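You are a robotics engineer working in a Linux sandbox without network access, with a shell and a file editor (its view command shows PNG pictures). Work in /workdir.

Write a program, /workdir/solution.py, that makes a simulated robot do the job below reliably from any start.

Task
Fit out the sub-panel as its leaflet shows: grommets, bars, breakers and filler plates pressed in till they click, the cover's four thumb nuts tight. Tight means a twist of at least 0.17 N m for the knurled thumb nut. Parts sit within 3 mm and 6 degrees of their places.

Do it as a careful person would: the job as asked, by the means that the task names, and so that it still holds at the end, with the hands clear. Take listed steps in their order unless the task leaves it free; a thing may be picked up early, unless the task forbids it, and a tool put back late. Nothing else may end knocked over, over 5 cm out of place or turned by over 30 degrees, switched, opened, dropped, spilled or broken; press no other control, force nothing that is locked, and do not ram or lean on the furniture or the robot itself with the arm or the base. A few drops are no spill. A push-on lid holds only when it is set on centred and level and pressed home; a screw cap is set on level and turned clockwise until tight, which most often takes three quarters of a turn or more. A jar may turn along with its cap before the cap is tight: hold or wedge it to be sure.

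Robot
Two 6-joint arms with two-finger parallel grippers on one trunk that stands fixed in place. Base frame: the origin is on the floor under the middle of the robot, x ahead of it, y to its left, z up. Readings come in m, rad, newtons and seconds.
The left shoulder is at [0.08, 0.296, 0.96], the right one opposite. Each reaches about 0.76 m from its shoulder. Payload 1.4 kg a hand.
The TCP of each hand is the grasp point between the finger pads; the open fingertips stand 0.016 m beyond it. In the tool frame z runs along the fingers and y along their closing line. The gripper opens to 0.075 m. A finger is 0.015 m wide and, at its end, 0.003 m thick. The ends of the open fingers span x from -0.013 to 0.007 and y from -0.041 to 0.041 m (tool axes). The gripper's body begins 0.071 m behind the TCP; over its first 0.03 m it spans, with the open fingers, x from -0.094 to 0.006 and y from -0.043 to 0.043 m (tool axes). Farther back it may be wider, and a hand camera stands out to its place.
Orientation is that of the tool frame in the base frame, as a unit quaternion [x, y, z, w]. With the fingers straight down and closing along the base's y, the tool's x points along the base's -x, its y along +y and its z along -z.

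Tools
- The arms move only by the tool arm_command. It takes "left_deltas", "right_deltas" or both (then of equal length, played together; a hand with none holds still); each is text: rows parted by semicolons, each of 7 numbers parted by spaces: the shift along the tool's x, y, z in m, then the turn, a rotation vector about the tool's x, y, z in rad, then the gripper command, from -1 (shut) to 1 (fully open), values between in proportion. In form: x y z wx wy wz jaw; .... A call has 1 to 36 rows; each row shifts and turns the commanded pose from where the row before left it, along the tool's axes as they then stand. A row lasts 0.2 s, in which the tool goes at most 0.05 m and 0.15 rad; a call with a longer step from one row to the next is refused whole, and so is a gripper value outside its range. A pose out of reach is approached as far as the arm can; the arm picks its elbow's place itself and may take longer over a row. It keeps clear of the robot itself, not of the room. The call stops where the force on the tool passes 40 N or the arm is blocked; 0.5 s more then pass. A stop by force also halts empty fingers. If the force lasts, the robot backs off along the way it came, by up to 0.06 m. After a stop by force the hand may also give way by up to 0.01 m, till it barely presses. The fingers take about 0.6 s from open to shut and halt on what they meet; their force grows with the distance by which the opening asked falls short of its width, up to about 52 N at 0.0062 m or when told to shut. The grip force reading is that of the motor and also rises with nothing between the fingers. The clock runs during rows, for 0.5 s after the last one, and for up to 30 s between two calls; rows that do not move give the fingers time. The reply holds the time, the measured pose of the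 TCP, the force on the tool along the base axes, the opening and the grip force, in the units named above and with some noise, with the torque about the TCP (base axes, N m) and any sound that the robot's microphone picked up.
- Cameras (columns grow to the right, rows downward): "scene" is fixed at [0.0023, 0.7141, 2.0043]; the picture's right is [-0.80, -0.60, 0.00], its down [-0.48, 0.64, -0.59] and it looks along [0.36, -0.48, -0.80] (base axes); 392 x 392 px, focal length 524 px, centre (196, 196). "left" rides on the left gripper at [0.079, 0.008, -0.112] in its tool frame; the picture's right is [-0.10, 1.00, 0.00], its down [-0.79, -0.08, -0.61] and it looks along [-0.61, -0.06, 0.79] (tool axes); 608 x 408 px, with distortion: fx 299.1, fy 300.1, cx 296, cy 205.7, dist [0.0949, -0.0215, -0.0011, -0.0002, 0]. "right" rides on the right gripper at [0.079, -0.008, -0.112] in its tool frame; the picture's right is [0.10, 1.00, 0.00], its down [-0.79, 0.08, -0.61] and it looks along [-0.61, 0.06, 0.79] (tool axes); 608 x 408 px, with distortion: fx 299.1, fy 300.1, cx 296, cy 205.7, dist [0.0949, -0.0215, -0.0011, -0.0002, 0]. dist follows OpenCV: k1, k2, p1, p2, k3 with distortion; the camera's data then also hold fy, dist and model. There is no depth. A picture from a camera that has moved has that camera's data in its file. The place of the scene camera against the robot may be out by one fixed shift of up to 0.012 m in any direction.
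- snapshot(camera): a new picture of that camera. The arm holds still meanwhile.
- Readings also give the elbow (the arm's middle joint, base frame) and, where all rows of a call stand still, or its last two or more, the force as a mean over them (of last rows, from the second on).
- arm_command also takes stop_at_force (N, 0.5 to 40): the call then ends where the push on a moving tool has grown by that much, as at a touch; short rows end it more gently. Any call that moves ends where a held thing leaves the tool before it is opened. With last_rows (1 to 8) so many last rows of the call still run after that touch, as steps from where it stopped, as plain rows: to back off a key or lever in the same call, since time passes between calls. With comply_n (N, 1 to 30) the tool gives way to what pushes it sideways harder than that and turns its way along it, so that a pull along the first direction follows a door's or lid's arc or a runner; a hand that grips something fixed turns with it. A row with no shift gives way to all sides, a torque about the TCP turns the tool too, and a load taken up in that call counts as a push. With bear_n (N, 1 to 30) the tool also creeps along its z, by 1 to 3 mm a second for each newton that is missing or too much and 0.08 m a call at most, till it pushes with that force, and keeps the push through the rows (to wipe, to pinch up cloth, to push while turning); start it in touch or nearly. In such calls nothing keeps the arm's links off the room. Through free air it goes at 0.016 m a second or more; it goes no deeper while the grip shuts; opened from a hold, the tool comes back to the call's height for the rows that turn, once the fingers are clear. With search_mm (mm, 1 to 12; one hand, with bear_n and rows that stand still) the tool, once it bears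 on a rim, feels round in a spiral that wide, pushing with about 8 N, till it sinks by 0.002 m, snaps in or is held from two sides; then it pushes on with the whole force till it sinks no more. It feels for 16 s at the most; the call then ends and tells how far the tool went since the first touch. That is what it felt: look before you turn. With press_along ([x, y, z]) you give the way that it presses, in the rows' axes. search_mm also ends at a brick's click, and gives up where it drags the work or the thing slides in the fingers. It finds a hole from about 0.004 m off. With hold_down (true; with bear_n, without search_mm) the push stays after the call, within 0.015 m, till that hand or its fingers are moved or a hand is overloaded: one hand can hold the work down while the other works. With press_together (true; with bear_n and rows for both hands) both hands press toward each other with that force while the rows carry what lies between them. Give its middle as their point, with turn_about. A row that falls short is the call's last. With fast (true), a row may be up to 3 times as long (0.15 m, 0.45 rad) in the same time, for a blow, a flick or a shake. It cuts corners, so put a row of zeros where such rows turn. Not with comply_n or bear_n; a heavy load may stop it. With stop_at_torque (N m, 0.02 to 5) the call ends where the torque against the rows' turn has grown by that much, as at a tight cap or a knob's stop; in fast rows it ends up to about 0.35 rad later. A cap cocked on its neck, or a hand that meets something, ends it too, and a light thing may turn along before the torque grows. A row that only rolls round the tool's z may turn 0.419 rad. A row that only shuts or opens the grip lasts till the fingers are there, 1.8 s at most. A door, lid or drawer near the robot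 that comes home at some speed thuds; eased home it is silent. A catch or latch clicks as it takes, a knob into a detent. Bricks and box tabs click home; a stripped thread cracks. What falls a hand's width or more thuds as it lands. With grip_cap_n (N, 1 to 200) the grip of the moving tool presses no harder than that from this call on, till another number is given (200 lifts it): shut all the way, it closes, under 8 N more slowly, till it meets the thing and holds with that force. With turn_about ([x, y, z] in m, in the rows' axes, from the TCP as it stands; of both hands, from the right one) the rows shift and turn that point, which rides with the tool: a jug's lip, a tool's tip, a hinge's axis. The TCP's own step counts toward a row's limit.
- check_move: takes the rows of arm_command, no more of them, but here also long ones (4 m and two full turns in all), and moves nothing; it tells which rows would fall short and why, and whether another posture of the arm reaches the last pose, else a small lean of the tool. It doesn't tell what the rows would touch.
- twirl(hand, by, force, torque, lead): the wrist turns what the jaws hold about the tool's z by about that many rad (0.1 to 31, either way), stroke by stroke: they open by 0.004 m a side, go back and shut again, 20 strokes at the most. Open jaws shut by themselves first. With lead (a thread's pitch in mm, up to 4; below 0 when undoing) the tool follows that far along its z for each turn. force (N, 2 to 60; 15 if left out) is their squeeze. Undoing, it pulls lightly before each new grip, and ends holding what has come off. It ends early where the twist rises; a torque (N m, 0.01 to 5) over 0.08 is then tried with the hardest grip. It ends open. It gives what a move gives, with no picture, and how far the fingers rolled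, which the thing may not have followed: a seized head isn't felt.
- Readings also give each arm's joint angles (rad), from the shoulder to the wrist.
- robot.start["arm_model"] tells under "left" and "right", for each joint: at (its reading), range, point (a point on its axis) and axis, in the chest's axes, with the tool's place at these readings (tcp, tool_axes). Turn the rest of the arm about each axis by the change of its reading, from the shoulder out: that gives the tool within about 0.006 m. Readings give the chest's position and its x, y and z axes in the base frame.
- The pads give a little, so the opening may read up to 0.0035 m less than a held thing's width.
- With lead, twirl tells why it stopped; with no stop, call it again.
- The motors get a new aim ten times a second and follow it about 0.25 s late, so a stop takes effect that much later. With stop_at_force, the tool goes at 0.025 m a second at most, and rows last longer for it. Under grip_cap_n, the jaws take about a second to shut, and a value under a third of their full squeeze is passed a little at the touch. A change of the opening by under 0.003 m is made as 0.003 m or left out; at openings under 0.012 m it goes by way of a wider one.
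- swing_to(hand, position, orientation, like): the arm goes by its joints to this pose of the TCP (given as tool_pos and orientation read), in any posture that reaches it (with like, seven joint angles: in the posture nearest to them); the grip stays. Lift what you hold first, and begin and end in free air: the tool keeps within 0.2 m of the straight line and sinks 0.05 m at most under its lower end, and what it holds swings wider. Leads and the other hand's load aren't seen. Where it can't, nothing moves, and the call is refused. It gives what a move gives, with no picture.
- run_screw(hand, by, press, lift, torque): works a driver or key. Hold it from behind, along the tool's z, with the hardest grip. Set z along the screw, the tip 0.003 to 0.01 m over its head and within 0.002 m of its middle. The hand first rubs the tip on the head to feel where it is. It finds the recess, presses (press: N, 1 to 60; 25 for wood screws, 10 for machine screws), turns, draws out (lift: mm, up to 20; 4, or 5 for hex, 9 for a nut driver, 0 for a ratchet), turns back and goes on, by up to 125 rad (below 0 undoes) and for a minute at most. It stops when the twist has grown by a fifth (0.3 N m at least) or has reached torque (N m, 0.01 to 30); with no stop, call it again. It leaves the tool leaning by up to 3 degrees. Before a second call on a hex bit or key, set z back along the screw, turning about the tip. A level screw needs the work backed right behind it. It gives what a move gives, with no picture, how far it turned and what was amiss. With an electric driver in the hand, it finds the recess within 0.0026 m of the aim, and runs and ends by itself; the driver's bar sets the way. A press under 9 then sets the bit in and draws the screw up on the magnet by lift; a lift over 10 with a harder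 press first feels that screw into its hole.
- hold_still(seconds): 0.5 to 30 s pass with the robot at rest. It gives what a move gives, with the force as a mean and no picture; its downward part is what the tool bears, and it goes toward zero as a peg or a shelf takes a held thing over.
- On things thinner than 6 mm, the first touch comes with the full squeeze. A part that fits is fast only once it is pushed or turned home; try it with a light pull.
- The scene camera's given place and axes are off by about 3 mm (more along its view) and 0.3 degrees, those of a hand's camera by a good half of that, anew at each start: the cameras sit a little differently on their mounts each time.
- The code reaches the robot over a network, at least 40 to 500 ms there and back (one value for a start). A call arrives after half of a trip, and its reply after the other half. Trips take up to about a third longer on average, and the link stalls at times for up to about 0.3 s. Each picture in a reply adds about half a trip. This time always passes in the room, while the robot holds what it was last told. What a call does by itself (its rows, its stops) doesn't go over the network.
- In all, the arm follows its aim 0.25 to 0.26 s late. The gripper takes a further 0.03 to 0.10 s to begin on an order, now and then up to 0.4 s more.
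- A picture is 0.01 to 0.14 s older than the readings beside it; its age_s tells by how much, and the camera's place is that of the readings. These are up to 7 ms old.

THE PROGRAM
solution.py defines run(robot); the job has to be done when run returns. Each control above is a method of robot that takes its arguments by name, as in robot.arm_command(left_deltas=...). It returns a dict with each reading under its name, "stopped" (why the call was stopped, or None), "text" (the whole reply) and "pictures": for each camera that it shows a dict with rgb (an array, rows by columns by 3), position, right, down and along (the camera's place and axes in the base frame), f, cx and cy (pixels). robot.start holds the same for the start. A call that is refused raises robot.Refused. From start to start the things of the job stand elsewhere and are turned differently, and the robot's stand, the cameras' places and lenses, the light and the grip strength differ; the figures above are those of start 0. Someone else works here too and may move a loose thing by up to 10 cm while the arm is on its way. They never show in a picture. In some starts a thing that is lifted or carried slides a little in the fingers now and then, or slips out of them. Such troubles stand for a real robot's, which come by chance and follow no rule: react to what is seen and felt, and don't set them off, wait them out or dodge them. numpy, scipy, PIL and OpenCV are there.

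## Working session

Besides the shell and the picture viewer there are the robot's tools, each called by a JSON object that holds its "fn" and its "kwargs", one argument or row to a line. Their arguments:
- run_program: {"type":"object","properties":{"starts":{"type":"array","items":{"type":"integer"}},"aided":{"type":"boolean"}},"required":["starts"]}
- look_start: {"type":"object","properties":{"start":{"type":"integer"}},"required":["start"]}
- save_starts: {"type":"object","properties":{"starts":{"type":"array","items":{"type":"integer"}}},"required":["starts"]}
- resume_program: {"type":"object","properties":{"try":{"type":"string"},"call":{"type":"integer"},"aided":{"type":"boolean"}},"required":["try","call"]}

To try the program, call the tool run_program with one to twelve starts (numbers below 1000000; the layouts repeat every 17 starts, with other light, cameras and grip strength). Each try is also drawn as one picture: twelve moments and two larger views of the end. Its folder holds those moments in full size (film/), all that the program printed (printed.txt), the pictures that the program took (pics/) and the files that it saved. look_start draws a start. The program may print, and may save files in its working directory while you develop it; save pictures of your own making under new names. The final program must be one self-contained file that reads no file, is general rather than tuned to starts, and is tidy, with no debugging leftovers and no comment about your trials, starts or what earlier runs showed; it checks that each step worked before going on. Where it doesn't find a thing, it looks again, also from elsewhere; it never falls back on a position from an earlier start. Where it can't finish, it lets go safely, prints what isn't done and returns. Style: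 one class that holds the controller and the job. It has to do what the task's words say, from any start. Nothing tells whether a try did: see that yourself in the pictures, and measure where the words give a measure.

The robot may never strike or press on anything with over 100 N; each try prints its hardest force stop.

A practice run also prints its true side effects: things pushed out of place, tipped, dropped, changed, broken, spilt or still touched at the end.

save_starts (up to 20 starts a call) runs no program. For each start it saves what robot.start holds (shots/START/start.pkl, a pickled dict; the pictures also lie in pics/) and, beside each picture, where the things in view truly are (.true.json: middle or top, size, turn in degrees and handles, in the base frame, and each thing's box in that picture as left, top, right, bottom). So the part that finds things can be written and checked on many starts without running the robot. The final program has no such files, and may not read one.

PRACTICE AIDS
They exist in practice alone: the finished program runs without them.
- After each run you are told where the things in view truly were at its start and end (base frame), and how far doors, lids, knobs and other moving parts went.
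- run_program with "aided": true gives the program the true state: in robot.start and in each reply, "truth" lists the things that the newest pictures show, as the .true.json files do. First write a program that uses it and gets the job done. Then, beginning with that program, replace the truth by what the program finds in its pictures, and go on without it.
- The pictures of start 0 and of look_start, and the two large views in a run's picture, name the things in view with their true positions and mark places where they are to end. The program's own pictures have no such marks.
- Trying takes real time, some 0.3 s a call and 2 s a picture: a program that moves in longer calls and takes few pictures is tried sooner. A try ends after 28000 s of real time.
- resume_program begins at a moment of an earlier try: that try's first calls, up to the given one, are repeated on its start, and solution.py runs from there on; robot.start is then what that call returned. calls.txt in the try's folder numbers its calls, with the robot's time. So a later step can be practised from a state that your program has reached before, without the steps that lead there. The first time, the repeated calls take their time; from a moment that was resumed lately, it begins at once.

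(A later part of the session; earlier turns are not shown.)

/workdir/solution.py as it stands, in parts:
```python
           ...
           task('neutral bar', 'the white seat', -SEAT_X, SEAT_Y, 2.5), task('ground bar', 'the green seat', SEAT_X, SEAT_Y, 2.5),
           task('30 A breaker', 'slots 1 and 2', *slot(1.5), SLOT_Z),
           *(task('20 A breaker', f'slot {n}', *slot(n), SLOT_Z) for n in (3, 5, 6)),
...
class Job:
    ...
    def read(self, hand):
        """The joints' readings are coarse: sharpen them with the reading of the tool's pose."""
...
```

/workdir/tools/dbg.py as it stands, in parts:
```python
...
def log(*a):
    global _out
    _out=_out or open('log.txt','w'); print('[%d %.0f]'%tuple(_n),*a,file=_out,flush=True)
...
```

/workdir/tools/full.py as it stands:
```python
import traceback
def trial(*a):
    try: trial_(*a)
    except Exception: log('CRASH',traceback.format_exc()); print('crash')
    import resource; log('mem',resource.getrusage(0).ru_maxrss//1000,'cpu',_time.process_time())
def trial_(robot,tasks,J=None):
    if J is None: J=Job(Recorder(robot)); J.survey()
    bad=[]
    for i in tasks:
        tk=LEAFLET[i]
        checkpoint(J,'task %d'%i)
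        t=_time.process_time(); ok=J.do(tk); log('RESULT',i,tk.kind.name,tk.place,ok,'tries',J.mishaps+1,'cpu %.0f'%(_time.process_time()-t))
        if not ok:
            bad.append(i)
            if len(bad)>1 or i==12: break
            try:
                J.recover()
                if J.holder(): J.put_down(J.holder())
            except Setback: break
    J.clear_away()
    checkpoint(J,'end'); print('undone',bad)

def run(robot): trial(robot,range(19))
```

```bash
cd /workdir; cat src/a_geom.py; cat tools/dbg.py tools/build.py
```

```text
"""Fit out the sub-panel: grommets, bars, breakers, cover, thumb nuts and filler plates.

Everything is found by fitting solid models to the hand cameras' pictures. The panel also serves as the
target on which the arms' readings are calibrated. Poses are 4 x 4 matrices in metres; models are drawn in mm.
"""
from contextlib import suppress
from functools import lru_cache
from types import SimpleNamespace as NS

import cv2
import numpy as np
from scipy.spatial import ConvexHull
from scipy.spatial.transform import Rotation

# ---------------------------------------------------------------- poses

X, Y, Z = 0, 1, 2
UP = np.array([0.0, 0.0, 1.0])


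def frame(shift=(0, 0, 0), turn=(0, 0, 0)):
    shift, turn = np.broadcast_arrays(np.asarray(shift, float), np.asarray(turn, float))
    T = np.zeros(shift.shape[:-1] + (4, 4))
    T[..., :3, :3] = Rotation.from_rotvec(turn.reshape(-1, 3).copy()).as_matrix().reshape(T[..., :3, :3].shape)
    T[..., :3, 3], T[..., 3, 3] = shift, 1
    return T


def about(axis, angle):
    angle = np.asarray(angle, float)
    T = np.zeros(angle.shape + (4, 4))
    i, j = (axis + 1) % 3, (axis + 2) % 3
    T[..., axis, axis] = T[..., 3, 3] = 1
    T[..., i, i] = T[..., j, j] = np.cos(angle)
    T[..., j, i] = np.sin(angle)
    T[..., i, j] = -T[..., j, i]
    return T


def inv(T):
    out = np.zeros_like(T)
    out[..., :3, :3] = np.swapaxes(T[..., :3, :3], -1, -2)
    out[..., :3, 3] = -(out[..., :3, :3] @ T[..., :3, 3:])[..., 0]
    out[..., 3, 3] = 1
    return out


def put(T, points):
    """Points (n, 3) carried by one pose or by each of a stack of poses; one point by one pose."""
    points = np.asarray(points, float)
    shift = T[..., :3, 3] if points.ndim == 1 else T[..., None, :3, 3]
    return points @ np.swapaxes(T[..., :3, :3], -1, -2) + shift


def twist(T):
    """A pose as its shift and rotation vector."""
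    turn = Rotation.from_matrix(T[..., :3, :3].reshape(-1, 3, 3)).as_rotvec()
    return np.concatenate([T[..., :3, 3], turn.reshape(T.shape[:-2] + (3,))], -1)


def untwist(v):
    return frame(v[..., :3], v[..., 3:])


def flat_poses(rows, height):
    """Level poses from rows of x, y and yaw."""
    T = about(Z, rows[..., 2])
    T[..., :2, 3], T[..., Z, 3] = rows[..., :2], height
    return T


def lifted(T, height):
    return frame(np.multiply.outer(height, UP)) @ T


def aimed(at, heading, lean, roll=0):
    """A tool pose with the fingers leaning from straight down toward a heading."""
    return frame(at) @ about(Z, heading) @ about(Y, np.pi - lean) @ about(Z, roll)


def norm(v):
    return np.linalg.norm(v, axis=-1)


def grid(*axes):
    return np.stack(np.meshgrid(*axes, indexing='ij'), -1).reshape(-1, len(axes))


def settle_fit(misses, x, trusted):
    """Robust least squares for a nearly linear problem; the first `trusted` misses are never outliers."""
    for _ in range(2):
        r = misses(x)
        J = np.array([misses(x + d) - r for d in 1e-5 * np.eye(len(x))]).T * 1e5
        w = np.ones(len(r))
        for _ in range(8):
            d = -np.linalg.solve(J.T @ (J * w[:, None]), J.T @ (w * r))
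            w[trusted:] = 1 / (1 + ((r + J @ d)[trusted:] / 2.5) ** 2)
        x = x + d
    return x


# ---------------------------------------------------------------- the arm

AXES = (Z, Y, Y, Y, X, Z)
JOINTS = [0, 1, 3, 4, 5, 6]
MASSES = ((1, (0, 0, 0.13), 1.2), (2, (-0.04, 0, 0.12), 0.9), (3, (0, 0, 0.04), 0.4), (4, (0, 0, 0.02), 0.4),
          (5, (0, 0, 0.07), 0.6))


def arm_geometry(model, chest):
    """Links and limits of an arm, with its joints counted from the upright posture."""
    at, axis, point, limits = (np.array(model[key])[JOINTS] for key in ('at', 'axis', 'point', 'range'))
    side = np.sign(axis[0, Z])
    sign, zero = np.array([side, 1, 1, 1, side, side]), np.array([0, 0, 0, 0, np.pi / 2, 0])
    q = (at - zero) * sign
    point = np.vstack([point, model['tcp']]) + chest
    point[4] = point[5] = point[5] + axis[5] * ((point[4] - point[5]) @ axis[5])
    links, T = [], np.eye(4)
    for i in range(7):
        links.append(put(inv(T), point[i]))
        T = T @ frame(links[-1]) @ (about(AXES[i], q[i]) if i < 6 else np.eye(4))
    limits = np.sort((limits - zero[:, None]) * sign[:, None], 1)
    return NS(links=np.array(links), shifts=frame(links), limits=limits, sign=sign, zero=zero)


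def link_frames(arm, q):
    T, out = np.eye(4), []
    for i in range(6):
        T = T @ arm.shifts[i] @ about(AXES[i], q[..., i])
        out.append(T)
    return out + [T @ arm.shifts[6]]


def forward(arm, q):
    return link_frames(arm, q)[6]


def inverse(arm, T):
    L, R = arm.links, T[..., :3, :3]
    wrist = T[..., :3, 3] - R @ L[6] - L[0]
    q0 = np.arctan2(wrist[..., Y], wrist[..., X])
    M = about(Z, -q0)[..., :3, :3] @ R
    pitch = np.arctan2(M[..., 0, 2], M[..., 2, 2]) % (2 * np.pi)
    r = np.hypot(wrist[..., X], wrist[..., Y]) - L[1, X] - L[4, Z] * np.sin(pitch)
    h = wrist[..., Z] - L[1, Z] - L[4, Z] * np.cos(pitch)
    upper, fore = L[2, Z], np.hypot(L[3, X], L[3, Z])
    elbow = np.arccos(((r * r + h * h - upper ** 2 - fore ** 2) / (2 * upper * fore)).clip(-1, 1))
    q1 = np.arctan2(r, h) - np.arctan2(fore * np.sin(elbow), upper + fore * np.cos(elbow))
    q2 = elbow + np.arctan2(-L[3, X], L[3, Z])
    return np.stack([q0, q1, q2, pitch - q1 - q2, -np.arcsin(M[..., 1, 2].clip(-1, 1)),
                     np.arctan2(M[..., 1, 0], M[..., 1, 1])], -1)


def slack(arm, q):
    """How far a posture is from the joints' limits and from a stretched elbow."""
    return np.minimum(np.minimum(q - arm.limits[:, 0], arm.limits[:, 1] - q).min(-1), q[..., 2] - 0.45)


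def sag(arm, q):
    """What the joints give under the arm's weight, unseen by the motors."""
    F = link_frames(arm, q)
    torque = np.zeros(q.shape)
    for j in (3, 4):
        for link, centre, mass in MASSES:
            if link >= j:
                lever = F[link][..., :3, :3] @ np.array(centre) + F[link][..., :3, 3] - F[j][..., :3, 3]
                torque[..., j] -= (np.cross(lever, 9.81 * mass * UP) * F[j][..., :3, AXES[j]]).sum(-1)
    return np.array([0, 0, 0, 0.009, 0, 0]) * torque + np.array([0, 0, 0, 0.002, 0.004, 0]) * np.tanh(torque / 0.1)


import pickle as _pickle, time as _time
np.set_printoptions(suppress=True,linewidth=200)
_out=None; _rec=None; _n=[0,0.0]
def log(*a):
    global _out
    _out=_out or open('log.txt','w'); print('[%d %.0f]'%tuple(_n),*a,file=_out,flush=True)
class Recorder:
    def __init__(s,robot):
        s.r=robot; s.Refused=robot.Refused; s.start=robot.start; s.f=open('rec.pkl','wb'); s.keep('start',{},robot.start)
    def keep(s,name,k,r):
        _pickle.dump((name,k,{a:({c:{x:y for x,y in p.items() if x!='rgb'} for c,p in b.items()} if a=='pictures' else b) for a,b in r.items()}),s.f); s.f.flush()
        _n[1]=r.get('time',_n[1])
    def __getattr__(s,name):
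        def call(**k):
            if _n[1]>4800: raise SystemError('out of time')
            r=getattr(s.r,name)(**k); _n[0]+=1; s.keep(name,k,r); return r
        return call
_views=[]
def keep(J,view,tag):
    name=lambda p:p.kind.name
    _pickle.dump(dict(call=_n[0],tag=tag,hand=view.hand.name,pose=view.pose,f=view.f,centre=view.centre,rgb=cv2.imencode('.png',view.rgb)[1],valid=np.packbits(view.valid),whole=np.packbits(view.whole),panel=J.panel,
        parts=[(name(p),p.pose) for p in J.parts],mount=J.camera_mount(view.hand),hands=[(h.name,J.tool(h),h.width,[i for i,p in enumerate(J.parts) if p is h.held]) for h in J.hands]),open('views.pkl','ab'))
    log('   view',len(_views),tag); _views.append(0)
import io as _io, base64 as _b64, zlib as _zlib
def _statics():
    out={}
    for n,k in KINDS.items():
        out['k'+n]=k
        for i,r in enumerate(k.rests): out['r%d'%i+n]=r
    for i,t in enumerate(LEAFLET): out['t%d'%i]=t
    return out
def checkpoint(J,tag=''):
    ids={id(v):k for k,v in _statics().items()}
    class P(_pickle.Pickler):
        def persistent_id(s,o): return ids.get(id(o))
    b=_io.BytesIO(); P(b).dump({k:v for k,v in vars(J).items() if k not in('robot','reading','views')})
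    open(f'state_{_n[0]}.txt','w').write(_b64.b64encode(_zlib.compress(b.getvalue())).decode()); log('CHECKPOINT',_n[0],tag)
def restore(robot,blob,n=0):
    S=_statics()
    class U(_pickle.Unpickler):
        def persistent_load(s,k): return S[k]
    J=Job.__new__(Job); vars(J).update(U(_io.BytesIO(_zlib.decompress(_b64.b64decode(blob)))).load()); J.robot=robot; J.reading=robot.start if robot else None; J.views=[]; _n[0]=n
    return J
import glob,sys,re
src=''.join(open(f).read() for f in sorted(glob.glob('/workdir/src/[a-y]_*.py')))
if __name__=='__main__':
    tail=open(sys.argv[1]).read() if len(sys.argv)>1 else ''
    open('/workdir/solution.py','w').write(src+'\n'+open('/workdir/tools/dbg.py').read()+'\n'+tail)
```

```bash
cd /workdir; ls -d runs/037*; grep -h "mem " runs/037*/log.txt; for d in runs/037*; do echo $d; grep RESULT $d/log.txt | awk '{printf "%s:%s/%s ", $4, $(NF-4), $(NF-2)}'; echo; done; cd tools; ./par dry.py "[25,26,27,28]" "[29,30,32,33]"
```

```text
runs/037_start29
runs/037_start30
runs/037_start31
runs/037_start32
runs/037_start33
runs/037_start35
runs/037_start36
runs/037_start39
[2363 4803] mem 324 cpu 209.846684553
[2038 4467] mem 296 cpu 234.341206639
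[1420 3801] mem 315 cpu 531.09808915
[2080 3945] mem 284 cpu 155.083412496
[1779 4727] mem 285 cpu 357.38068521
[911 2029] mem 311 cpu 82.407646376
[2077 4250] mem 292 cpu 191.535582932
[1109 2411] mem 293 cpu 133.39789227
runs/037_start29
0:True/3 1:True/2 2:True/1 3:True/3 4:True/7 5:True/1 6:True/1 7:True/1 8:True/2 9:True/1 10:True/3 11:True/1 12:True/1 13:True/2 %.0f'%(_time.process_time()-t)):    t=_time.process_time(); ok=J.do(tk); log('RESULT',i,tk.kind.name,tk.place,ok,'tries',J.mishaps+1,'cpu %.0f'%(_time.process_time()-t))/ok=J.do(tk); 
runs/037_start30
0:True/1 1:True/1 2:True/2 3:True/1 4:True/5 5:True/1 6:True/1 7:True/1 8:False/7 9:True/1 10:True/1 11:True/1 12:True/1 13:True/1 14:True/2 15:True/1 16:True/1 17:True/1 18:True/1 
runs/037_start31
0:True/3 1:True/1 2:True/1 3:False/7 4:True/7 5:True/1 6:True/1 7:True/1 8:True/1 9:True/1 10:True/1 11:False/7 
runs/037_start32
0:True/2 1:True/3 2:True/3 3:True/1 4:True/6 5:True/1 6:True/1 7:True/1 8:True/1 9:True/1 10:True/2 11:True/1 12:False/7 
runs/037_start33
0:True/6 1:False/7 2:False/7 
runs/037_start35
0:True/1 1:True/1 2:True/1 3:True/1 4:True/1 5:True/1 6:True/1 7:True/1 8:False/7 
runs/037_start36
0:True/2 1:True/2 2:True/1 3:True/2 4:True/5 5:True/1 6:True/1 7:True/1 8:False/7 9:True/2 10:True/1 11:True/1 12:True/1 13:True/1 14:True/1 15:True/2 16:True/1 17:True/1 18:True/2 
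runs/037_start39
0:True/1 1:True/1 2:True/2 3:True/1 4:False/7 5:True/1 6:True/1 7:True/1 8:False/7 
25 47s 154MB 0:l78 1:r78 2:l68 3:l97 4:l33h 5:l27sl70 6:l20sl40 7:l31h 8:l18h 9:l40 10:l16h 11:l09hh 12:r96 13:l99a240/0 14:r96a141/24 15:r99a240/0 16:l62a129/30 17:l25 18:l39sr77
26 23s 154MB 0:l78 1:l55 2:-- 3:l43h 4:l35h 5:l26sl66 6:l37 7:l23h 8:l09hh 9:l35 10:l11sl30 11:l04sl19h 12:r93 13:l99a240/6 14:r89a111/36 15:r99a240/6 16:l85a108/42 17:r46 18:l35sr70
27 18s 154MB 0:r78 1:r78 2:r46 3:l35h 4:l41sr97 5:l37h 6:l19h 7:l36h 8:l17h 9:l40 10:l21h 11:l13h 12:r48sr96 13:l99a240/0 14:r96a156/24 15:r99a240/0 16:l93a135/30 17:l32 18:l46
28 15s 154MB 0:l78 1:l78 2:r06 3:l34h 4:l35h 5:l27sl70 6:l40 7:l69 8:l14sl40 9:l40 10:l17h 11:l14sr40 12:r48sr96 13:l99a240/0 14:r96a138/24 15:r99a240/0 16:r52a147/24 17:r38 18:l39sr77
29 45s 209MB 0:r78 1:r66 2:r46 3:r20h 4:l18h 5:l38h 6:l33 7:l37h 8:l17h 9:l18h 10:l18h 11:l17h 12:r98 13:l99a240/6 14:r96a144/18 15:r99a240/0 16:r79a99/36 17:l25sr51 18:l43sr85
30 26s 209MB 0:l78 1:l72 2:r55 3:l12h 4:l41h 5:l24h 6:r13h 7:l20sr69 8:l00hh 9:l35 10:l14h 11:l12h 12:r97 13:l99a240/0 14:r96a153/18 15:r99a240/0 16:l89a117/36 17:l26sr52 18:l43sr87
32 21s 209MB 0:l78 1:r78 2:l37 3:l98 4:l29h 5:l76 6:l40 7:l70 8:l14h 9:l18h 10:l15sl40 11:l11h 12:r48sr96 13:l99a240/0 14:r98a228/12 15:r86a240/0 16:r31sl98a231/6 17:l43 18:l34sr87
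33 31s 209MB 0:l78 1:r16 2:r14 3:l13h 4:l37h 5:l19h 6:l35 7:l29h 8:l14h 9:l20h 10:l20h 11:l15h 12:r48sr96 13:l99a240/0 14:r45a225/12 15:l52a240/0 16:l47a231/6 17:l45 18:l26sl66
```

```bash
cd /workdir; sed -i 's/_n\[1\]>4800/_n[1]>6000/' tools/dbg.py; python3 tools/build.py tools/full.py; python3 -c "import ast;ast.parse(open('solution.py').read())"
```

```text
(no output)
```

{"fn": "run_program", "kwargs": {
  "starts": [29,31,32,33,35,36,39,23],
  "aided": true
}}

```text
start 29: the program ran to its end; ended at 3127 s after 1565 calls; force stops 0; side effects: none; picture: runs/038_start29/film.png
truly, at the start (base frame, m): panel cover middle [0.402, -0.5, 0.751], turned 73.0 degrees; cable grommet middle [0.332, -0.034, 0.75], turned 110.0 degrees; cable grommet middle [0.338, -0.258, 0.75], turned 142.0 degrees; cable grommet middle [0.272, -0.018, 0.75], turned -104.0 degrees; neutral bar middle [0.304, 0.09, 0.748], turned 165.0 degrees; ground bar middle [0.296, 0.34, 0.748], turned -153.0 degrees; twenty amp breaker middle [0.597, 0.061, 0.777], turned -134.0 degrees; fifteen amp breaker middle [0.538, 0.143, 0.752], turned 56.0 degrees; fifteen amp breaker middle [0.305, 0.161, 0.752], turned 0.0 degrees; twenty amp breaker middle [0.572, 0.293, 0.752], turned 176.0 degrees; fifteen amp breaker middle [0.436, 0.22, 0.752], turned -88.0 degrees; twenty amp breaker middle [0.399, 0.124, 0.752], turned 35.0 degrees; thirty amp breaker middle [0.448, 0.364, 0.766], turned 161.0 degrees; knurled thumb nut middle [0.311, -0.082, 0.747], turned 94.0 degrees; knurled thumb nut middle [0.301, -0.196, 0.747], turned -162.0 degrees; knurled thumb nut middle [0.326, -0.145, 0.747], turned 174.0 degrees
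truly, at the end (base frame, m): panel cover middle [0.47, -0.129, 0.835], turned -90.0 degrees; twenty amp breaker middle [0.488, -0.064, 0.81], turned -91.0 degrees; fifteen amp breaker middle [0.488, -0.091, 0.81], turned -90.0 degrees; fifteen amp breaker middle [0.488, -0.169, 0.81], turned -90.0 degrees; twenty amp breaker middle [0.488, -0.143, 0.81], turned -90.0 degrees; fifteen amp breaker middle [0.488, -0.195, 0.81], turned -90.0 degrees; twenty amp breaker middle [0.488, -0.117, 0.81], turned -89.0 degrees; thirty amp breaker middle [0.488, -0.025, 0.81], turned -90.0 degrees; knurled thumb nut middle [0.383, 0.017, 0.833], turned -71.0 degrees; knurled thumb nut middle [0.383, -0.277, 0.833], turned -8.0 degrees; knurled thumb nut middle [0.557, 0.017, 0.833], turned 147.0 degrees; knurled thumb nut middle [0.557, -0.277, 0.833], turned 158.0 degrees; filler plate middle [0.488, -0.221, 0.828], turned 90.0 degrees; filler plate middle [0.488, -0.247, 0.828], turned -90.0 degrees
undone []

start 31: the program ran to its end; ended at 3130 s after 1160 calls; force stops 0; side effects: none; picture: runs/038_start31/film.png
truly, at the start (base frame, m): panel cover middle [0.33, -0.518, 0.751], turned -162.0 degrees; cable grommet middle [0.414, 0.157, 0.75], turned 156.0 degrees; cable grommet middle [0.326, 0.067, 0.75], turned -165.0 degrees; cable grommet middle [0.306, -0.33, 0.75], turned 114.0 degrees; neutral bar middle [0.231, 0.077, 0.748], turned 173.0 degrees; ground bar middle [0.263, 0.281, 0.751], turned -97.0 degrees; twenty amp breaker middle [0.449, 0.07, 0.777], turned 82.0 degrees; fifteen amp breaker middle [0.197, 0.268, 0.752], turned 153.0 degrees; fifteen amp breaker middle [0.467, 0.235, 0.752], turned 103.0 degrees;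 twenty amp breaker middle [0.355, 0.37, 0.752], turned 78.0 degrees; fifteen amp breaker middle [0.432, 0.305, 0.752], turned 134.0 degrees; twenty amp breaker middle [0.326, 0.173, 0.752], turned 100.0 degrees; thirty amp breaker middle [0.485, 0.15, 0.766], turned -89.0 degrees; knurled thumb nut middle [0.236, -0.143, 0.747], turned -91.0 degrees; knurled thumb nut middle [0.19, 0.365, 0.747], turned -22.0 degrees; filler plate middle [0.252, 0.157, 0.749], turned 179.0 degrees
truly, at the end (base frame, m): panel cover middle [0.371, -0.13, 0.835], turned -90.0 degrees; cable grommet middle [0.451, -0.205, 0.764], turned 44.0 degrees; neutral bar middle [0.231, 0.077, 0.748], turned 173.0 degrees; twenty amp breaker middle [0.388, -0.143, 0.81], turned -90.0 degrees; fifteen amp breaker middle [0.388, -0.195, 0.81], turned -90.0 degrees; fifteen amp breaker middle [0.388, -0.169, 0.81], turned -90.0 degrees; twenty amp breaker middle [0.388, -0.064, 0.81], turned -90.0 degrees; fifteen amp breaker middle [0.388, -0.091, 0.81], turned -90.0 degrees; twenty amp breaker middle [0.388, -0.117, 0.81], turned -90.0 degrees; thirty amp breaker middle [0.388, -0.025, 0.81], turned -90.0 degrees; knurled thumb nut middle [0.234, -0.251, 0.747], turned -79.0 degrees; knurled thumb nut middle [0.19, -0.139, 0.747], turned -19.0 degrees; knurled thumb nut middle [0.236, -0.143, 0.747], turned -91.0 degrees; knurled thumb nut middle [0.283, 0.017, 0.833], turned 12.0 degrees; filler plate middle [0.252, 0.157, 0.749], turned 179.0 degrees; filler plate middle [0.186, -0.064, 0.749], turned -141.0 degrees
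undone [3, 14]

start 32: the program ran to its end; ended at 2947 s after 1468 calls; force stops 0; side effects: none; picture: runs/038_start32/film.png
truly, at the start (base frame, m): panel cover middle [0.377, -0.39, 0.751], turned -7.0 degrees; cable grommet middle [0.248, 0.046, 0.75], turned -110.0 degrees; cable grommet middle [0.225, 0.234, 0.75], turned -156.0 degrees; cable grommet middle [0.567, 0.174, 0.75], turned 52.0 degrees; neutral bar middle [0.305, 0.282, 0.751], turned -90.0 degrees; ground bar middle [0.412, 0.486, 0.748], turned -92.0 degrees; twenty amp breaker middle [0.509, 0.263, 0.777], turned -99.0 degrees; fifteen amp breaker middle [0.525, 0.357, 0.752], turned 142.0 degrees; fifteen amp breaker middle [0.548, 0.511, 0.752], turned 39.0 degrees; twenty amp breaker middle [0.502, 0.426, 0.777], turned -90.0 degrees; fifteen amp breaker middle [0.383, 0.245, 0.752], turned 40.0 degrees; twenty amp breaker middle [0.233, 0.476, 0.752], turned 30.0 degrees; thirty amp breaker middle [0.416, 0.366, 0.777], turned -98.0 degrees; knurled thumb nut middle [0.287, 0.193, 0.747], turned 4.0 degrees; knurled thumb nut middle [0.254, -0.135, 0.747], turned 116.0 degrees; knurled thumb nut middle [0.269, -0.06, 0.747], turned 176.0 degrees
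truly, at the end (base frame, m): panel cover middle [0.42, 0.021, 0.835], turned -90.0 degrees; twenty amp breaker middle [0.438, 0.033, 0.81], turned -90.0 degrees; fifteen amp breaker middle [0.438, -0.045, 0.81], turned -91.0 degrees; fifteen amp breaker middle [0.438, -0.019, 0.81], turned -90.0 degrees; twenty amp breaker middle [0.438, 0.086, 0.81], turned -90.0 degrees; fifteen amp breaker middle [0.438, 0.059, 0.81], turned -90.0 degrees; twenty amp breaker middle [0.438, 0.007, 0.81], turned -90.0 degrees; thirty amp breaker middle [0.438, 0.125, 0.81], turned -90.0 degrees; knurled thumb nut middle [0.507, 0.167, 0.833], turned -67.0 degrees; knurled thumb nut middle [0.507, -0.127, 0.833], turned 11.0 degrees; knurled thumb nut middle [0.333, -0.127, 0.833], turned -57.0 degrees; knurled thumb nut middle [0.333, 0.167, 0.833], turned -90.0 degrees; filler plate middle [0.439, -0.097, 0.828], turned 90.0 degrees; filler plate middle [0.438, -0.071, 0.829], turned 90.0 degrees
undone []

start 33: the program ran to its end; ended at 3247 s after 1657 calls; force stops 0; side effects: none; picture: runs/038_start33/film.png
truly, at the start (base frame, m): panel cover middle [0.404, -0.319, 0.751], turned -2.0 degrees; cable grommet middle [0.288, 0.089, 0.75], turned -91.0 degrees; cable grommet middle [0.263, -0.084, 0.75], turned 117.0 degrees; cable grommet middle [0.287, 0.02, 0.75], turned -146.0 degrees; neutral bar middle [0.226, 0.263, 0.748], turned 71.0 degrees; ground bar middle [0.401, 0.387, 0.748], turned 71.0 degrees; twenty amp breaker middle [0.553, 0.207, 0.777], turned -118.0 degrees; fifteen amp breaker middle [0.552, 0.304, 0.752], turned -89.0 degrees; fifteen amp breaker middle [0.317, 0.512, 0.752], turned 49.0 degrees; twenty amp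 breaker middle [0.447, 0.285, 0.752], turned -174.0 degrees; fifteen amp breaker middle [0.257, 0.356, 0.752], turned 117.0 degrees; twenty amp breaker middle [0.332, 0.256, 0.752], turned 41.0 degrees; thirty amp breaker middle [0.44, 0.504, 0.766], turned -86.0 degrees; knurled thumb nut middle [0.212, 0.01, 0.747], turned -82.0 degrees; knurled thumb nut middle [0.193, 0.159, 0.747], turned 148.0 degrees; knurled thumb nut middle [0.243, 0.136, 0.747], turned -46.0 degrees
truly, at the end (base frame, m): panel cover middle [0.421, 0.021, 0.835], turned -90.0 degrees; twenty amp breaker middle [0.438, 0.086, 0.81], turned -90.0 degrees; fifteen amp breaker middle [0.438, 0.059, 0.81], turned -90.0 degrees; fifteen amp breaker middle [0.438, -0.019, 0.81], turned -90.0 degrees; twenty amp breaker middle [0.438, 0.007, 0.81], turned -90.0 degrees; fifteen amp breaker middle [0.438, -0.045, 0.81], turned -90.0 degrees; twenty amp breaker middle [0.438, 0.033, 0.81], turned -90.0 degrees; thirty amp breaker middle [0.438, 0.125, 0.81], turned -90.0 degrees; knurled thumb nut middle [0.333, -0.127, 0.833], turned 168.0 degrees; knurled thumb nut middle [0.507, -0.127, 0.833], turned 101.0 degrees; knurled thumb nut middle [0.507, 0.167, 0.833], turned 165.0 degrees; filler plate middle [0.439, -0.096, 0.828], turned -90.0 degrees; filler plate middle [0.438, -0.071, 0.828], turned -90.0 degrees
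undone []

start 35: the program ran to its end; ended at 4487 s after 1986 calls; force stops 0; side effects: none; picture: runs/038_start35/film.png
truly, at the start (base frame, m): panel cover middle [0.541, -0.465, 0.751], turned 168.0 degrees; cable grommet middle [0.438, 0.075, 0.75], turned -162.0 degrees; cable grommet middle [0.497, -0.276, 0.75], turned -122.0 degrees; cable grommet middle [0.438, 0.021, 0.75], turned 97.0 degrees; neutral bar middle [0.416, 0.396, 0.748], turned 175.0 degrees; ground bar middle [0.423, 0.309, 0.748], turned -90.0 degrees; twenty amp breaker middle [0.705, 0.141, 0.752], turned -139.0 degrees; fifteen amp breaker middle [0.672, 0.216, 0.752], turned -64.0 degrees; fifteen amp breaker middle [0.529, 0.233, 0.752], turned 28.0 degrees; twenty amp breaker middle [0.66, 0.413, 0.752], turned 117.0 degrees; fifteen amp breaker middle [0.562, 0.139, 0.752], turned 119.0 degrees; twenty amp breaker middle [0.633, 0.309, 0.752], turned -89.0 degrees; thirty amp breaker middle [0.446, 0.193, 0.766], turned -14.0 degrees; knurled thumb nut middle [0.409, -0.071, 0.747], turned 126.0 degrees; knurled thumb nut middle [0.394, -0.171, 0.747], turned -132.0 degrees; knurled thumb nut middle [0.352, -0.242, 0.747], turned -113.0 degrees
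truly, at the end (base frame, m): panel cover middle [0.571, -0.08, 0.835], turned -90.0 degrees; twenty amp breaker middle [0.588, -0.093, 0.81], turned -90.0 degrees; fifteen amp breaker middle [0.588, -0.119, 0.81], turned -89.0 degrees; fifteen amp breaker middle [0.588, -0.041, 0.81], turned -90.0 degrees; twenty amp breaker middle [0.588, -0.014, 0.81], turned -90.0 degrees; fifteen amp breaker middle [0.588, -0.145, 0.81], turned -90.0 degrees; twenty amp breaker middle [0.588, -0.067, 0.81], turned -89.0 degrees; thirty amp breaker middle [0.588, 0.025, 0.81], turned -90.0 degrees; knurled thumb nut middle [0.657, -0.227, 0.833], turned 107.0 degrees; knurled thumb nut middle [0.483, -0.227, 0.833], turned 33.0 degrees; knurled thumb nut middle [0.657, 0.067, 0.833], turned -72.0 degrees; knurled thumb nut middle [0.483, 0.067, 0.833], turned 104.0 degrees; filler plate middle [0.589, -0.172, 0.828], turned -90.0 degrees; filler plate middle [0.589, -0.198, 0.828], turned 90.0 degrees
undone []

start 36: the program ran to its end; ended at 2908 s after 1522 calls; force stops 0; side effects: none; picture: runs/038_start36/film.png
truly, at the start (base frame, m): panel cover middle [0.442, -0.499, 0.751], turned -1.0 degrees; cable grommet middle [0.292, 0.105, 0.75], turned 69.0 degrees; cable grommet middle [0.306, 0.001, 0.75], turned -5.0 degrees; cable grommet middle [0.323, -0.123, 0.75], turned -52.0 degrees; neutral bar middle [0.345, 0.133, 0.748], turned -93.0 degrees; ground bar middle [0.392, 0.204, 0.748], turned 89.0 degrees; twenty amp breaker middle [0.549, 0.107, 0.777], turned -85.0 degrees; fifteen amp breaker middle [0.552, 0.16, 0.777], turned -90.0 degrees; fifteen amp breaker middle [0.541, 0.247, 0.752], turned 180.0 degrees; twenty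 amp breaker middle [0.607, 0.357, 0.752], turned 12.0 degrees; fifteen amp breaker middle [0.413, 0.087, 0.777], turned -55.0 degrees; twenty amp breaker middle [0.443, 0.217, 0.752], turned -13.0 degrees; thirty amp breaker middle [0.313, 0.249, 0.766], turned -19.0 degrees; knurled thumb nut middle [0.307, -0.308, 0.747], turned -167.0 degrees; knurled thumb nut middle [0.324, -0.068, 0.747], turned 82.0 degrees; knurled thumb nut middle [0.588, -0.331, 0.747], turned -12.0 degrees
truly, at the end (base frame, m): panel cover middle [0.471, -0.129, 0.835], turned -90.0 degrees; twenty amp breaker middle [0.488, -0.064, 0.81], turned -90.0 degrees; fifteen amp breaker middle [0.488, -0.169, 0.81], turned -89.0 degrees; fifteen amp breaker middle [0.488, -0.195, 0.81], turned -89.0 degrees; twenty amp breaker middle [0.488, -0.143, 0.81], turned -90.0 degrees; fifteen amp breaker middle [0.488, -0.091, 0.81], turned -90.0 degrees; twenty amp breaker middle [0.488, -0.117, 0.81], turned -89.0 degrees; thirty amp breaker middle [0.488, -0.025, 0.81], turned -89.0 degrees; knurled thumb nut middle [0.557, -0.277, 0.833], turned 31.0 degrees; knurled thumb nut middle [0.383, -0.277, 0.833], turned -169.0 degrees; knurled thumb nut middle [0.557, 0.017, 0.833], turned -101.0 degrees; knurled thumb nut middle [0.383, 0.017, 0.833], turned 175.0 degrees; filler plate middle [0.489, -0.22, 0.828], turned 91.0 degrees; filler plate middle [0.489, -0.247, 0.828], turned 90.0 degrees
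undone []

start 39: the program ran to its end; ended at 3453 s after 1582 calls; force stops 0; side effects: none; picture: runs/038_start39/film.png
truly, at the start (base frame, m): panel cover middle [0.477, -0.501, 0.751], turned -178.0 degrees; cable grommet middle [0.386, -0.194, 0.75], turned 140.0 degrees; cable grommet middle [0.296, 0.294, 0.75], turned 104.0 degrees; cable grommet middle [0.335, -0.263, 0.75], turned 128.0 degrees; neutral bar middle [0.348, 0.212, 0.748], turned 171.0 degrees; ground bar middle [0.588, 0.311, 0.748], turned -99.0 degrees; twenty amp breaker middle [0.65, 0.232, 0.752], turned 61.0 degrees; fifteen amp breaker middle [0.657, 0.317, 0.752], turned 136.0 degrees; fifteen amp breaker middle [0.424, 0.158, 0.752], turned -116.0 degrees; twenty amp breaker middle [0.378, 0.344, 0.752], turned 119.0 degrees; fifteen amp breaker middle [0.513, 0.095, 0.752], turned 89.0 degrees; twenty amp breaker middle [0.561, 0.17, 0.752], turned -135.0 degrees; thirty amp breaker middle [0.504, 0.268, 0.766], turned 66.0 degrees; knurled thumb nut middle [0.349, -0.089, 0.747], turned -118.0 degrees; knurled thumb nut middle [0.307, -0.019, 0.747], turned 178.0 degrees; knurled thumb nut middle [0.471, -0.322, 0.747], turned -103.0 degrees
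truly, at the end (base frame, m): panel cover middle [0.521, -0.131, 0.835], turned -90.0 degrees; twenty amp breaker middle [0.538, -0.143, 0.81], turned -90.0 degrees; fifteen amp breaker middle [0.538, -0.169, 0.81], turned -89.0 degrees; fifteen amp breaker middle [0.538, -0.09, 0.81], turned -89.0 degrees; twenty amp breaker middle [0.538, -0.064, 0.81], turned -90.0 degrees; fifteen amp breaker middle [0.538, -0.195, 0.81], turned -89.0 degrees; twenty amp breaker middle [0.538, -0.117, 0.81], turned -89.0 degrees; thirty amp breaker middle [0.538, -0.025, 0.81], turned -90.0 degrees; knurled thumb nut middle [0.433, 0.017, 0.833], turned -84.0 degrees; knurled thumb nut middle [0.607, -0.277, 0.833], turned 79.0 degrees; knurled thumb nut middle [0.607, 0.017, 0.833], turned 164.0 degrees; knurled thumb nut middle [0.433, -0.277, 0.833], turned 152.0 degrees; filler plate middle [0.539, -0.223, 0.828], turned -90.0 degrees; filler plate middle [0.539, -0.249, 0.828], turned -90.0 degrees
undone []

start 23: the program ran to its end; ended at 2411 s after 1098 calls; force stops 0; side effects: sp cover is still touched; picture: runs/038_start23/film.png
truly, at the start (base frame, m): panel cover middle [0.368, -0.357, 0.751], turned 13.0 degrees; cable grommet middle [0.32, 0.493, 0.75], turned 137.0 degrees; cable grommet middle [0.289, -0.171, 0.75], turned 81.0 degrees; cable grommet middle [0.204, 0.077, 0.75], turned -67.0 degrees; neutral bar middle [0.323, 0.344, 0.748], turned 103.0 degrees; ground bar middle [0.422, 0.469, 0.748], turned 134.0 degrees; twenty amp breaker middle [0.507, 0.194, 0.777], turned -121.0 degrees; fifteen amp breaker middle [0.482, 0.257, 0.777], turned -95.0 degrees; fifteen amp breaker middle [0.528, 0.34, 0.752], turned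 -112.0 degrees; twenty amp breaker middle [0.529, 0.443, 0.752], turned -160.0 degrees; fifteen amp breaker middle [0.242, 0.015, 0.752], turned 56.0 degrees; twenty amp breaker middle [0.285, 0.192, 0.752], turned 32.0 degrees; thirty amp breaker middle [0.408, 0.349, 0.766], turned 82.0 degrees; knurled thumb nut middle [0.287, -0.036, 0.747], turned 99.0 degrees; knurled thumb nut middle [0.209, -0.148, 0.747], turned 167.0 degrees; knurled thumb nut middle [0.202, -0.048, 0.747], turned -14.0 degrees
truly, at the end (base frame, m): panel cover middle [0.334, -0.372, 0.778], turned 0.0 degrees; cable grommet middle [0.501, 0.045, 0.764], turned 137.0 degrees; cable grommet middle [0.501, -0.03, 0.764], turned -104.0 degrees; cable grommet middle [0.501, -0.105, 0.764], turned -157.0 degrees; neutral bar middle [0.356, 0.035, 0.776], turned 90.0 degrees; ground bar middle [0.356, -0.095, 0.776], turned 90.0 degrees; twenty amp breaker middle [0.438, 0.036, 0.81], turned -90.0 degrees; fifteen amp breaker middle [0.438, -0.069, 0.81], turned -90.0 degrees; fifteen amp breaker middle [0.438, 0.009, 0.81], turned -90.0 degrees; twenty amp breaker middle [0.438, -0.043, 0.81], turned -90.0 degrees; fifteen amp breaker middle [0.242, 0.015, 0.752], turned 56.0 degrees; twenty amp breaker middle [0.438, -0.017, 0.81], turned -90.0 degrees; thirty amp breaker middle [0.438, 0.075, 0.81], turned -89.0 degrees; knurled thumb nut middle [0.287, -0.036, 0.747], turned 99.0 degrees; knurled thumb nut middle [0.209, -0.148, 0.747], turned 167.0 degrees; knurled thumb nut middle [0.202, -0.048, 0.747], turned -14.0 degrees
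undone [11, 12]
```

```bash
cd /workdir; cp -r src src_bak_038; cat > tools/build.py <<'E'
import glob,sys,re
src=''.join(open(f).read() for f in sorted(glob.glob('/workdir/src/[a-y]_*.py')))
def final():
    return ''.join(l for l in src.splitlines(True) if not l.rstrip().endswith('#dbg'))
if __name__=='__main__':
    if sys.argv[1:]==['final']: out=final()
    else: out=src+'\n'+open('/workdir/tools/dbg.py').read()+'\n'+(open(sys.argv[1]).read() if len(sys.argv)>1 else '')
    compile(out,'s','exec'); open('/workdir/solution.py','w').write(out)
E
python3 tools/build.py final; grep -n "log(\|keep(\|checkpoint\|dbg" solution.py; wc solution.py
cat > tools/rs <<'E'
#!/bin/bash
# rs RUN : tries per task
cd /workdir; for d in runs/$1_*; do echo -n "${d#runs/} "; grep "RESULT [0-9]" $d/log.txt | awk '{ if ($(NF-4)!="True" || $(NF-2)!=1) printf "%s:%s/%s ", $4, $(NF-4), $(NF-2)}'; grep -h "mem [0-9]" $d/log.txt; done
E
chmod +x tools/rs; tools/rs 038; cat tools/sg; grep -h "SETBACK\|FAILED\|CRASH" runs/038*/log.txt | sed 's/^\[[0-9 ]*\] //' | sed 's/\(hole\|slot\|stud\) [0-9]*//;s/the \(white\|green\) seat//;s/slots 1 and 2//' | sort | uniq -c | sort -rn
```

```text
178:TINT = np.log(np.array(list(PAINTS.values()), float) + 20)
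282:    return NS(log=np.log(cv2.GaussianBlur(rgb.clip(0, 255), (0, 0), 0.8) + 20), f=f, centre=centre, size=np.array([w, h]),
404:    trust = np.where(view.log[::COARSE, ::COARSE].max(-1, keepdims=True) > np.log(268), np.float32((1, 0.2, 0.01)), 1)
405:    suits = np.stack([-2.5 * np.log1p((trust * ((features - mean) / spread) ** 2).sum(-1) / 4) - 0.3 * np.log(spread.prod())
  1982  13414 109474 solution.py
038_start23 2:True/2 4:True/2 10:True/3 11:False/7 12:False/7 [1098 2411] mem 306 cpu 220.889491402
038_start29 5:True/2 13:True/3 [1565 3127] mem 297 cpu 120.391956856
038_start31 3:False/7 9:True/2 14:False/7 [1160 3130] mem 310 cpu 496.564752364
038_start32 2:True/2 5:True/2 [1468 2947] mem 313 cpu 119.82763641
038_start33 0:True/2 1:True/3 3:True/3 [1657 3247] mem 281 cpu 138.264998474
038_start35 7:True/2 13:True/2 [1986 4487] mem 301 cpu 154.197579639
038_start36 [1522 2908] mem 294 cpu 102.175137901
038_start39 5:True/2 7:True/2 14:True/2 [1582 3452] mem 275 cpu 108.331415986
#!/usr/bin/env python3
# sg RUN task[,task..] | from to : compact log
import sys,glob,re
f=glob.glob(f'/workdir/runs/{sys.argv[1]}*/log.txt')[0]
L=[(int(m[1]),m[2]) for l in open(f) if (m:=re.match(r'\[(\d+) \d+\] (.*)',l))]
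if len(sys.argv)>3: spans=[(int(sys.argv[2]),int(sys.argv[3]))]
else:
    spans=[]
    for t in sys.argv[2].split(','):
        i=next(i for i,(n,s) in enumerate(L) if s.endswith('task '+t) and 'CHECK' in s)
        j=next((n for n,s in L[i:] if s.startswith('RESULT')),L[-1][0]); spans.append((L[i][0]+(t!='0')*0,j))
for a,b in spans:
    out=[];view=''
    for n,s in L:
        if not a<=n<=b: continue
        s=re.sub(r'\s+',' ',s.strip()).replace('[ ','[').replace(' ]',']')
        w=s.split()[0]
        if w=='view': view=s.split()[1]; continue
        if w in('settle','panel','held','local','recheck','wiggled','identify','CHECKPOINT','stroke','nut','twist','regain','reply:','offered','RESULT') or w=='thrust' and 'False' in s: continue
        if w=='travel':
            r=int(s.split('room')[1].split()[0])
            if r<-3: out.append(f'T{r}')
            continue
        if w=='closed':
            x=s.split(); 
            if abs(float(x[1])-float(x[3])+1.2)>3: out.append(f'closed {x[1]}/{x[3]}')
            continue
        if w=='down': s='dn '+s.split('|')[-2].strip()
        s=s.replace(' breaker','').replace('depth ','d').replace('value ','v').replace('then ','>').replace('thumb ','')
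        s=re.sub(r'\[0?(-?0?\.\d{1,3})\d* (-?)0?(\.\d{1,3})\d* [\d.]+\]',r'(\1 \2\3)',s)
        if w=='SEARCH': s='SEARCH '+s.split()[1]
        if w=='thrust': s='click'+s.split()[1]
        if w=='FORGET': s='FORGET'+s[6:]+' v'+view
        if w in('pick','SETBACK','FAILED','hand','stand','ASIDE'): s=f'\n{n} '+s
        out.append(s[:125])
    lines=' | '.join(out).replace(' | \n','\n').split('\n'); key=lambda l:re.sub(r'[-\d.]+','',l); prev=None;k=0
    for l in lines+['']:
        if key(l)==prev and l: k+=1; continue
        if k: print(f'    ... {k} more alike')
        k=0; prev=key(l)
        if l: print(l[:420])
      9 SETBACK  no 15 A breaker within reach
      7 SETBACK the studs there is no clear way
      7 SETBACK  no thumb nut within reach
      7 SETBACK  no neutral bar within reach
      5 SETBACK  the fingers missed the part
      4 SETBACK  the part does not show in the fingers
      3 FAILED 
      1 SETBACK  the other hand missed the part
      1 SETBACK  the nut is not between the fingers
      1 SETBACK  the breaker is held end for end
      1 SETBACK  stopped in row 8 (left hand): the held thing left the tool; the commanded pose is now the measured one
      1 SETBACK  row 1 (row 1: the arm can't take that pose from this posture; short by 0.0 m and 0.052 rad)
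      1 SETBACK  no grommet within reach
```

```bash
cd /workdir; tools/sg 038_start23 2,4,10,11,12; echo ------; tools/sg 038_start31 3,9,14
```

```text
134 pick grommet right d2 v0.06 >seat (.215 .077) | seat right d0 v0.22 | dn -0.6 2.8 7.9 | dn -1.6 3.2 6.9 | dn -2.3 2.5 10.5 | dn -1.0 1.1 6.6 | dn -0.8 2.8 8.6 | dn 0.3 4.2 7.2 | dn -2.5 1.9 7.3 | dn -0.7 1.5 10.3 | dn 1.5 4.5 7.3 | dn -2.0 -0.1 10.2 | dn -2.0 2.5 8.0
298 FAILED hole 3
298 stand right d1 v0.39
305 pick grommet right d0 v0.65 >seat (.26 -.088) | seat right d0 v0.89 | dn 0.2 -0.9 1.8 | click14
342 pick neutral bar left d1 v0.47 >hand over (.331 .346)
395 pick ground bar left d1 v0.51 >hand over (.431 .474) | closed 0.0/22.0 | FORGET ground bar (.433 .474) v50
404 SETBACK the green seat the fingers missed the part | SEARCH 3 | found ground bar (.343 .447) 0.46 8653
410 pick ground bar left d1 v0.37 >hand over (.343 .447)
418 hand over left d1 v0.59 | seat right d0 v0.98 | dn -0.4 1.7 0.5 | click20
459 pick 30 A left d1 v0.35 >hand over (.422 .353)
772 pick 15 A right d2 v0.01 >hand over (.255 .017)
    ... 2 more alike
779 SETBACK slot 7 no 15 A within reach | SEARCH 8
797 SETBACK slot 7 no 15 A within reach | SEARCH 12 | found 15 A (.492 .262) 0.48 15016 | found 15 A (.255 .021) 0.50 5606
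830 pick 15 A left d0 v0.33 >seat (.492 .262) | seat left d0 v0.81 | ends [22, 12] | ends [26, 12] | dn 1.2 1.1 0.0 | click14
871 pick 15 A right d2 v0.00 >hand over (.255 .021)
871 pick 15 A right d2 v0.00 >hand over (.255 .021)
874 SETBACK slot 8 no 15 A within reach | SEARCH 8
896 SETBACK slot 8 no 15 A within reach | SEARCH 12 | found 15 A (.256 .017) 0.42 7891
930 pick 15 A right d2 v0.00 >hand over (.256 .017)
932 SETBACK slot 8 no 15 A within reach | SEARCH 12 | found 15 A (.256 .018) 0.45 16076
957 pick 15 A right d2 v0.00 >hand over (.256 .018)
    ... 1 more alike
962 SETBACK slot 8 no 15 A within reach | SEARCH 12 | found cover (.384 -.356) 0.61 526952 | found filler plate (.407 .246) 0.55 11635 | found filler plate (.248 .311) 0.50 6206 | found nut (.223 -.147) 0.66 2938 | found nut (.215 -.047) 0.58 1291 | found nut (.3 -.035) 0.70 1014 | found nut (.269 .103) 0.60 1532
992 SETBACK slot 8 no 15 A within reach | SEARCH 12 | found cover (.383 -.356) 0.60 224907 | found 15 A (.255 .017) 0.55 19476 | found filler plate (.407 .247) 0.49 9270 | found filler plate (.247 .315) 0.47 9152 | found nut (.222 -.147) 0.74 3198 | found nut (.268 .103) 0.60 3073 | found nut (.214 -.046) 0.69 1697 | found nut (.3 -.033) 0.65 1383
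1023 pick 15 A right d2 v0.01 >hand over (.255 .017)
1025 SETBACK slot 8 no 15 A within reach | SEARCH 12 | found cover (.383 -.356) 0.66 396227 | found 15 A (.256 .017) 0.54 33001 | found filler plate (.406 .247) 0.52 7240 | found filler plate (.246 .317) 0.46 4953 | found nut (.222 -.147) 0.72 4631 | found nut (.269 .103) 0.64 3407 | found nut (.301 -.034) 0.64 2890 | found nut (.216 -.046) 0.70 1394
1056 SETBACK slot 8 no 15 A within reach
1056 pick cover right d1 v0.42 >stand (.383 -.356)
found cover (.383 -.356) 0.66 396227 | found 15 A (.256 .017) 0.54 33001 | found filler plate (.406 .247) 0.52 7240 | found filler plate (.246 .317) 0.46 4953 | found nut (.222 -.147) 0.72 4631 | found nut (.269 .103) 0.64 3407 | found nut (.301 -.034) 0.64 2890 | found nut (.216 -.046) 0.70 1394
1056 SETBACK slot 8 no 15 A within reach
1056 pick cover right d1 v0.42 >stand (.383 -.356)
1066 stand right d1 v0.44
1067 SETBACK the studs there is no clear way
1067 stand right d1 v0.44 | T-5
1067 SETBACK the studs there is no clear way
1073 pick cover right d1 v0.31 >stand (.343 -.37)
1082 stand right d1 v0.38 | T-10
1082 SETBACK the studs there is no clear way
1082 stand right d1 v0.38
1082 SETBACK the studs there is no clear way
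1082 stand right d1 v0.38
1082 SETBACK the studs there is no clear way
1089 pick cover right d1 v0.31 >stand (.341 -.369)
1097 stand right d1 v0.42
1098 SETBACK the studs there is no clear way
1098 stand right d1 v0.42
1098 SETBACK the studs there is no clear way | T-5 | T-5 | mem 306 cpu 220.889491402
------
168 SETBACK the white seat no neutral bar within reach | SEARCH 8
187 SETBACK the white seat no neutral bar within reach | SEARCH 12 | found neutral bar (.222 .072) 0.55 12920 | found filler plate (.244 .153) 0.64 12165 | found filler plate (.176 -.068) 0.55 5652 | found ground bar (.256 .28) 0.36 1848
219 SETBACK the white seat no neutral bar within reach | SEARCH 12 | found neutral bar (.223 .072) 0.55 16870 | found filler plate (.245 .153) 0.60 13503 | found ground bar (.258 .277) 0.68 14123 | found filler plate (.174 -.089) 0.51 2233
251 SETBACK the white seat no neutral bar within reach | SEARCH 12 | found cover (.316 -.524) 0.55 157058 | found 20 A (.319 .167) 0.62 60430 | found 30 A (.478 .143) 0.58 33705 | found 15 A (.427 .298) 0.58 31234 | found 20 A (.352 .365) 0.56 25328 | found 15 A (.192 .264) 0.53 20712 | found 20 A (.441 .062) 0.53 14206 | found 15 A (.458 .246) 0.47 12818 | found filler plate (.244 .152) 0.61 15600 | found neutral ba
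277 SETBACK the white seat no neutral bar within reach | SEARCH 12 | found cover (.317 -.523) 0.57 243502 | found 20 A (.351 .366) 0.58 63823 | found 15 A (.427 .299) 0.64 59458 | found 15 A (.46 .229) 0.55 53094 | found 20 A (.318 .168) 0.57 44801 | found 30 A (.477 .143) 0.56 38378 | found 15 A (.189 .266) 0.53 15990 | found 20 A (.441 .063) 0.48 4201 | found filler plate (.244 .153) 0.64 16323 | found neutral bar 
307 pick neutral bar left d0 v0.79 >seat (.258 .277)
309 SETBACK the white seat no neutral bar within reach | SEARCH 12 | found cover (.316 -.523) 0.57 332745 | found 20 A (.35 .365) 0.56 67716 | found 30 A (.477 .143) 0.51 58670 | found 15 A (.426 .299) 0.56 53476 | found 15 A (.461 .229) 0.52 30429 | found 20 A (.318 .169) 0.57 23472 | found 20 A (.44 .063) 0.59 11406 | found 15 A (.19 .266) 0.62 10072 | found neutral bar (.223 .073) 0.60 10735 | found filler plate (
341 SETBACK the white seat no neutral bar within reach
341 pick ground bar left d0 v0.86 >seat (.257 .277)
598 pick 15 A left d1 v0.17 >hand over (.428 .3)
609 SETBACK slot 4 stopped in row 8 (left hand): the held thing left the tool; the commanded pose is now the measured one | FORGET 15 A (.428 .299) v134 | SEARCH 3 | found 15 A (.428 .297) 0.61 73512
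617 pick 15 A left d1 v0.14 >hand over (.428 .297)
625 hand over left d1 v0.21 | seat right d0 v0.73 | ends [39, 5] | ends [40, 11] | dn 0.9 0.2 -0.2 | click14
698 pick 15 A left d1 v0.20 >hand over (.461 .228)
wound 6.2 True
985 SETBACK stud 2 no nut within reach | SEARCH 8
1006 SETBACK stud 2 no nut within reach | SEARCH 12 | found nut (.225 -.147) 0.64 4138 | found nut (.222 -.256) 0.59 2374
    ... 1 more alike
1065 SETBACK stud 2 no nut within reach | SEARCH 12 | found filler plate (.244 .153) 0.64 17518 | found neutral bar (.222 .073) 0.65 12505 | found filler plate (.176 -.068) 0.50 3825 | found nut (.222 -.256) 0.66 1908 | found nut (.179 -.143) 0.64 1597 | found nut (.226 -.147) 0.75 1543
1097 SETBACK stud 2 no nut within reach | SEARCH 12 | found neutral bar (.223 .072) 0.54 15465 | found filler plate (.244 .152) 0.68 12848 | found filler plate (.176 -.069) 0.56 3445 | found nut (.226 -.15) 0.62 850 | found nut (.179 -.145) 0.60 783 | found nut (.223 -.258) 0.70 745
    ... 1 more alike
1159 SETBACK stud 2 no nut within reach
```

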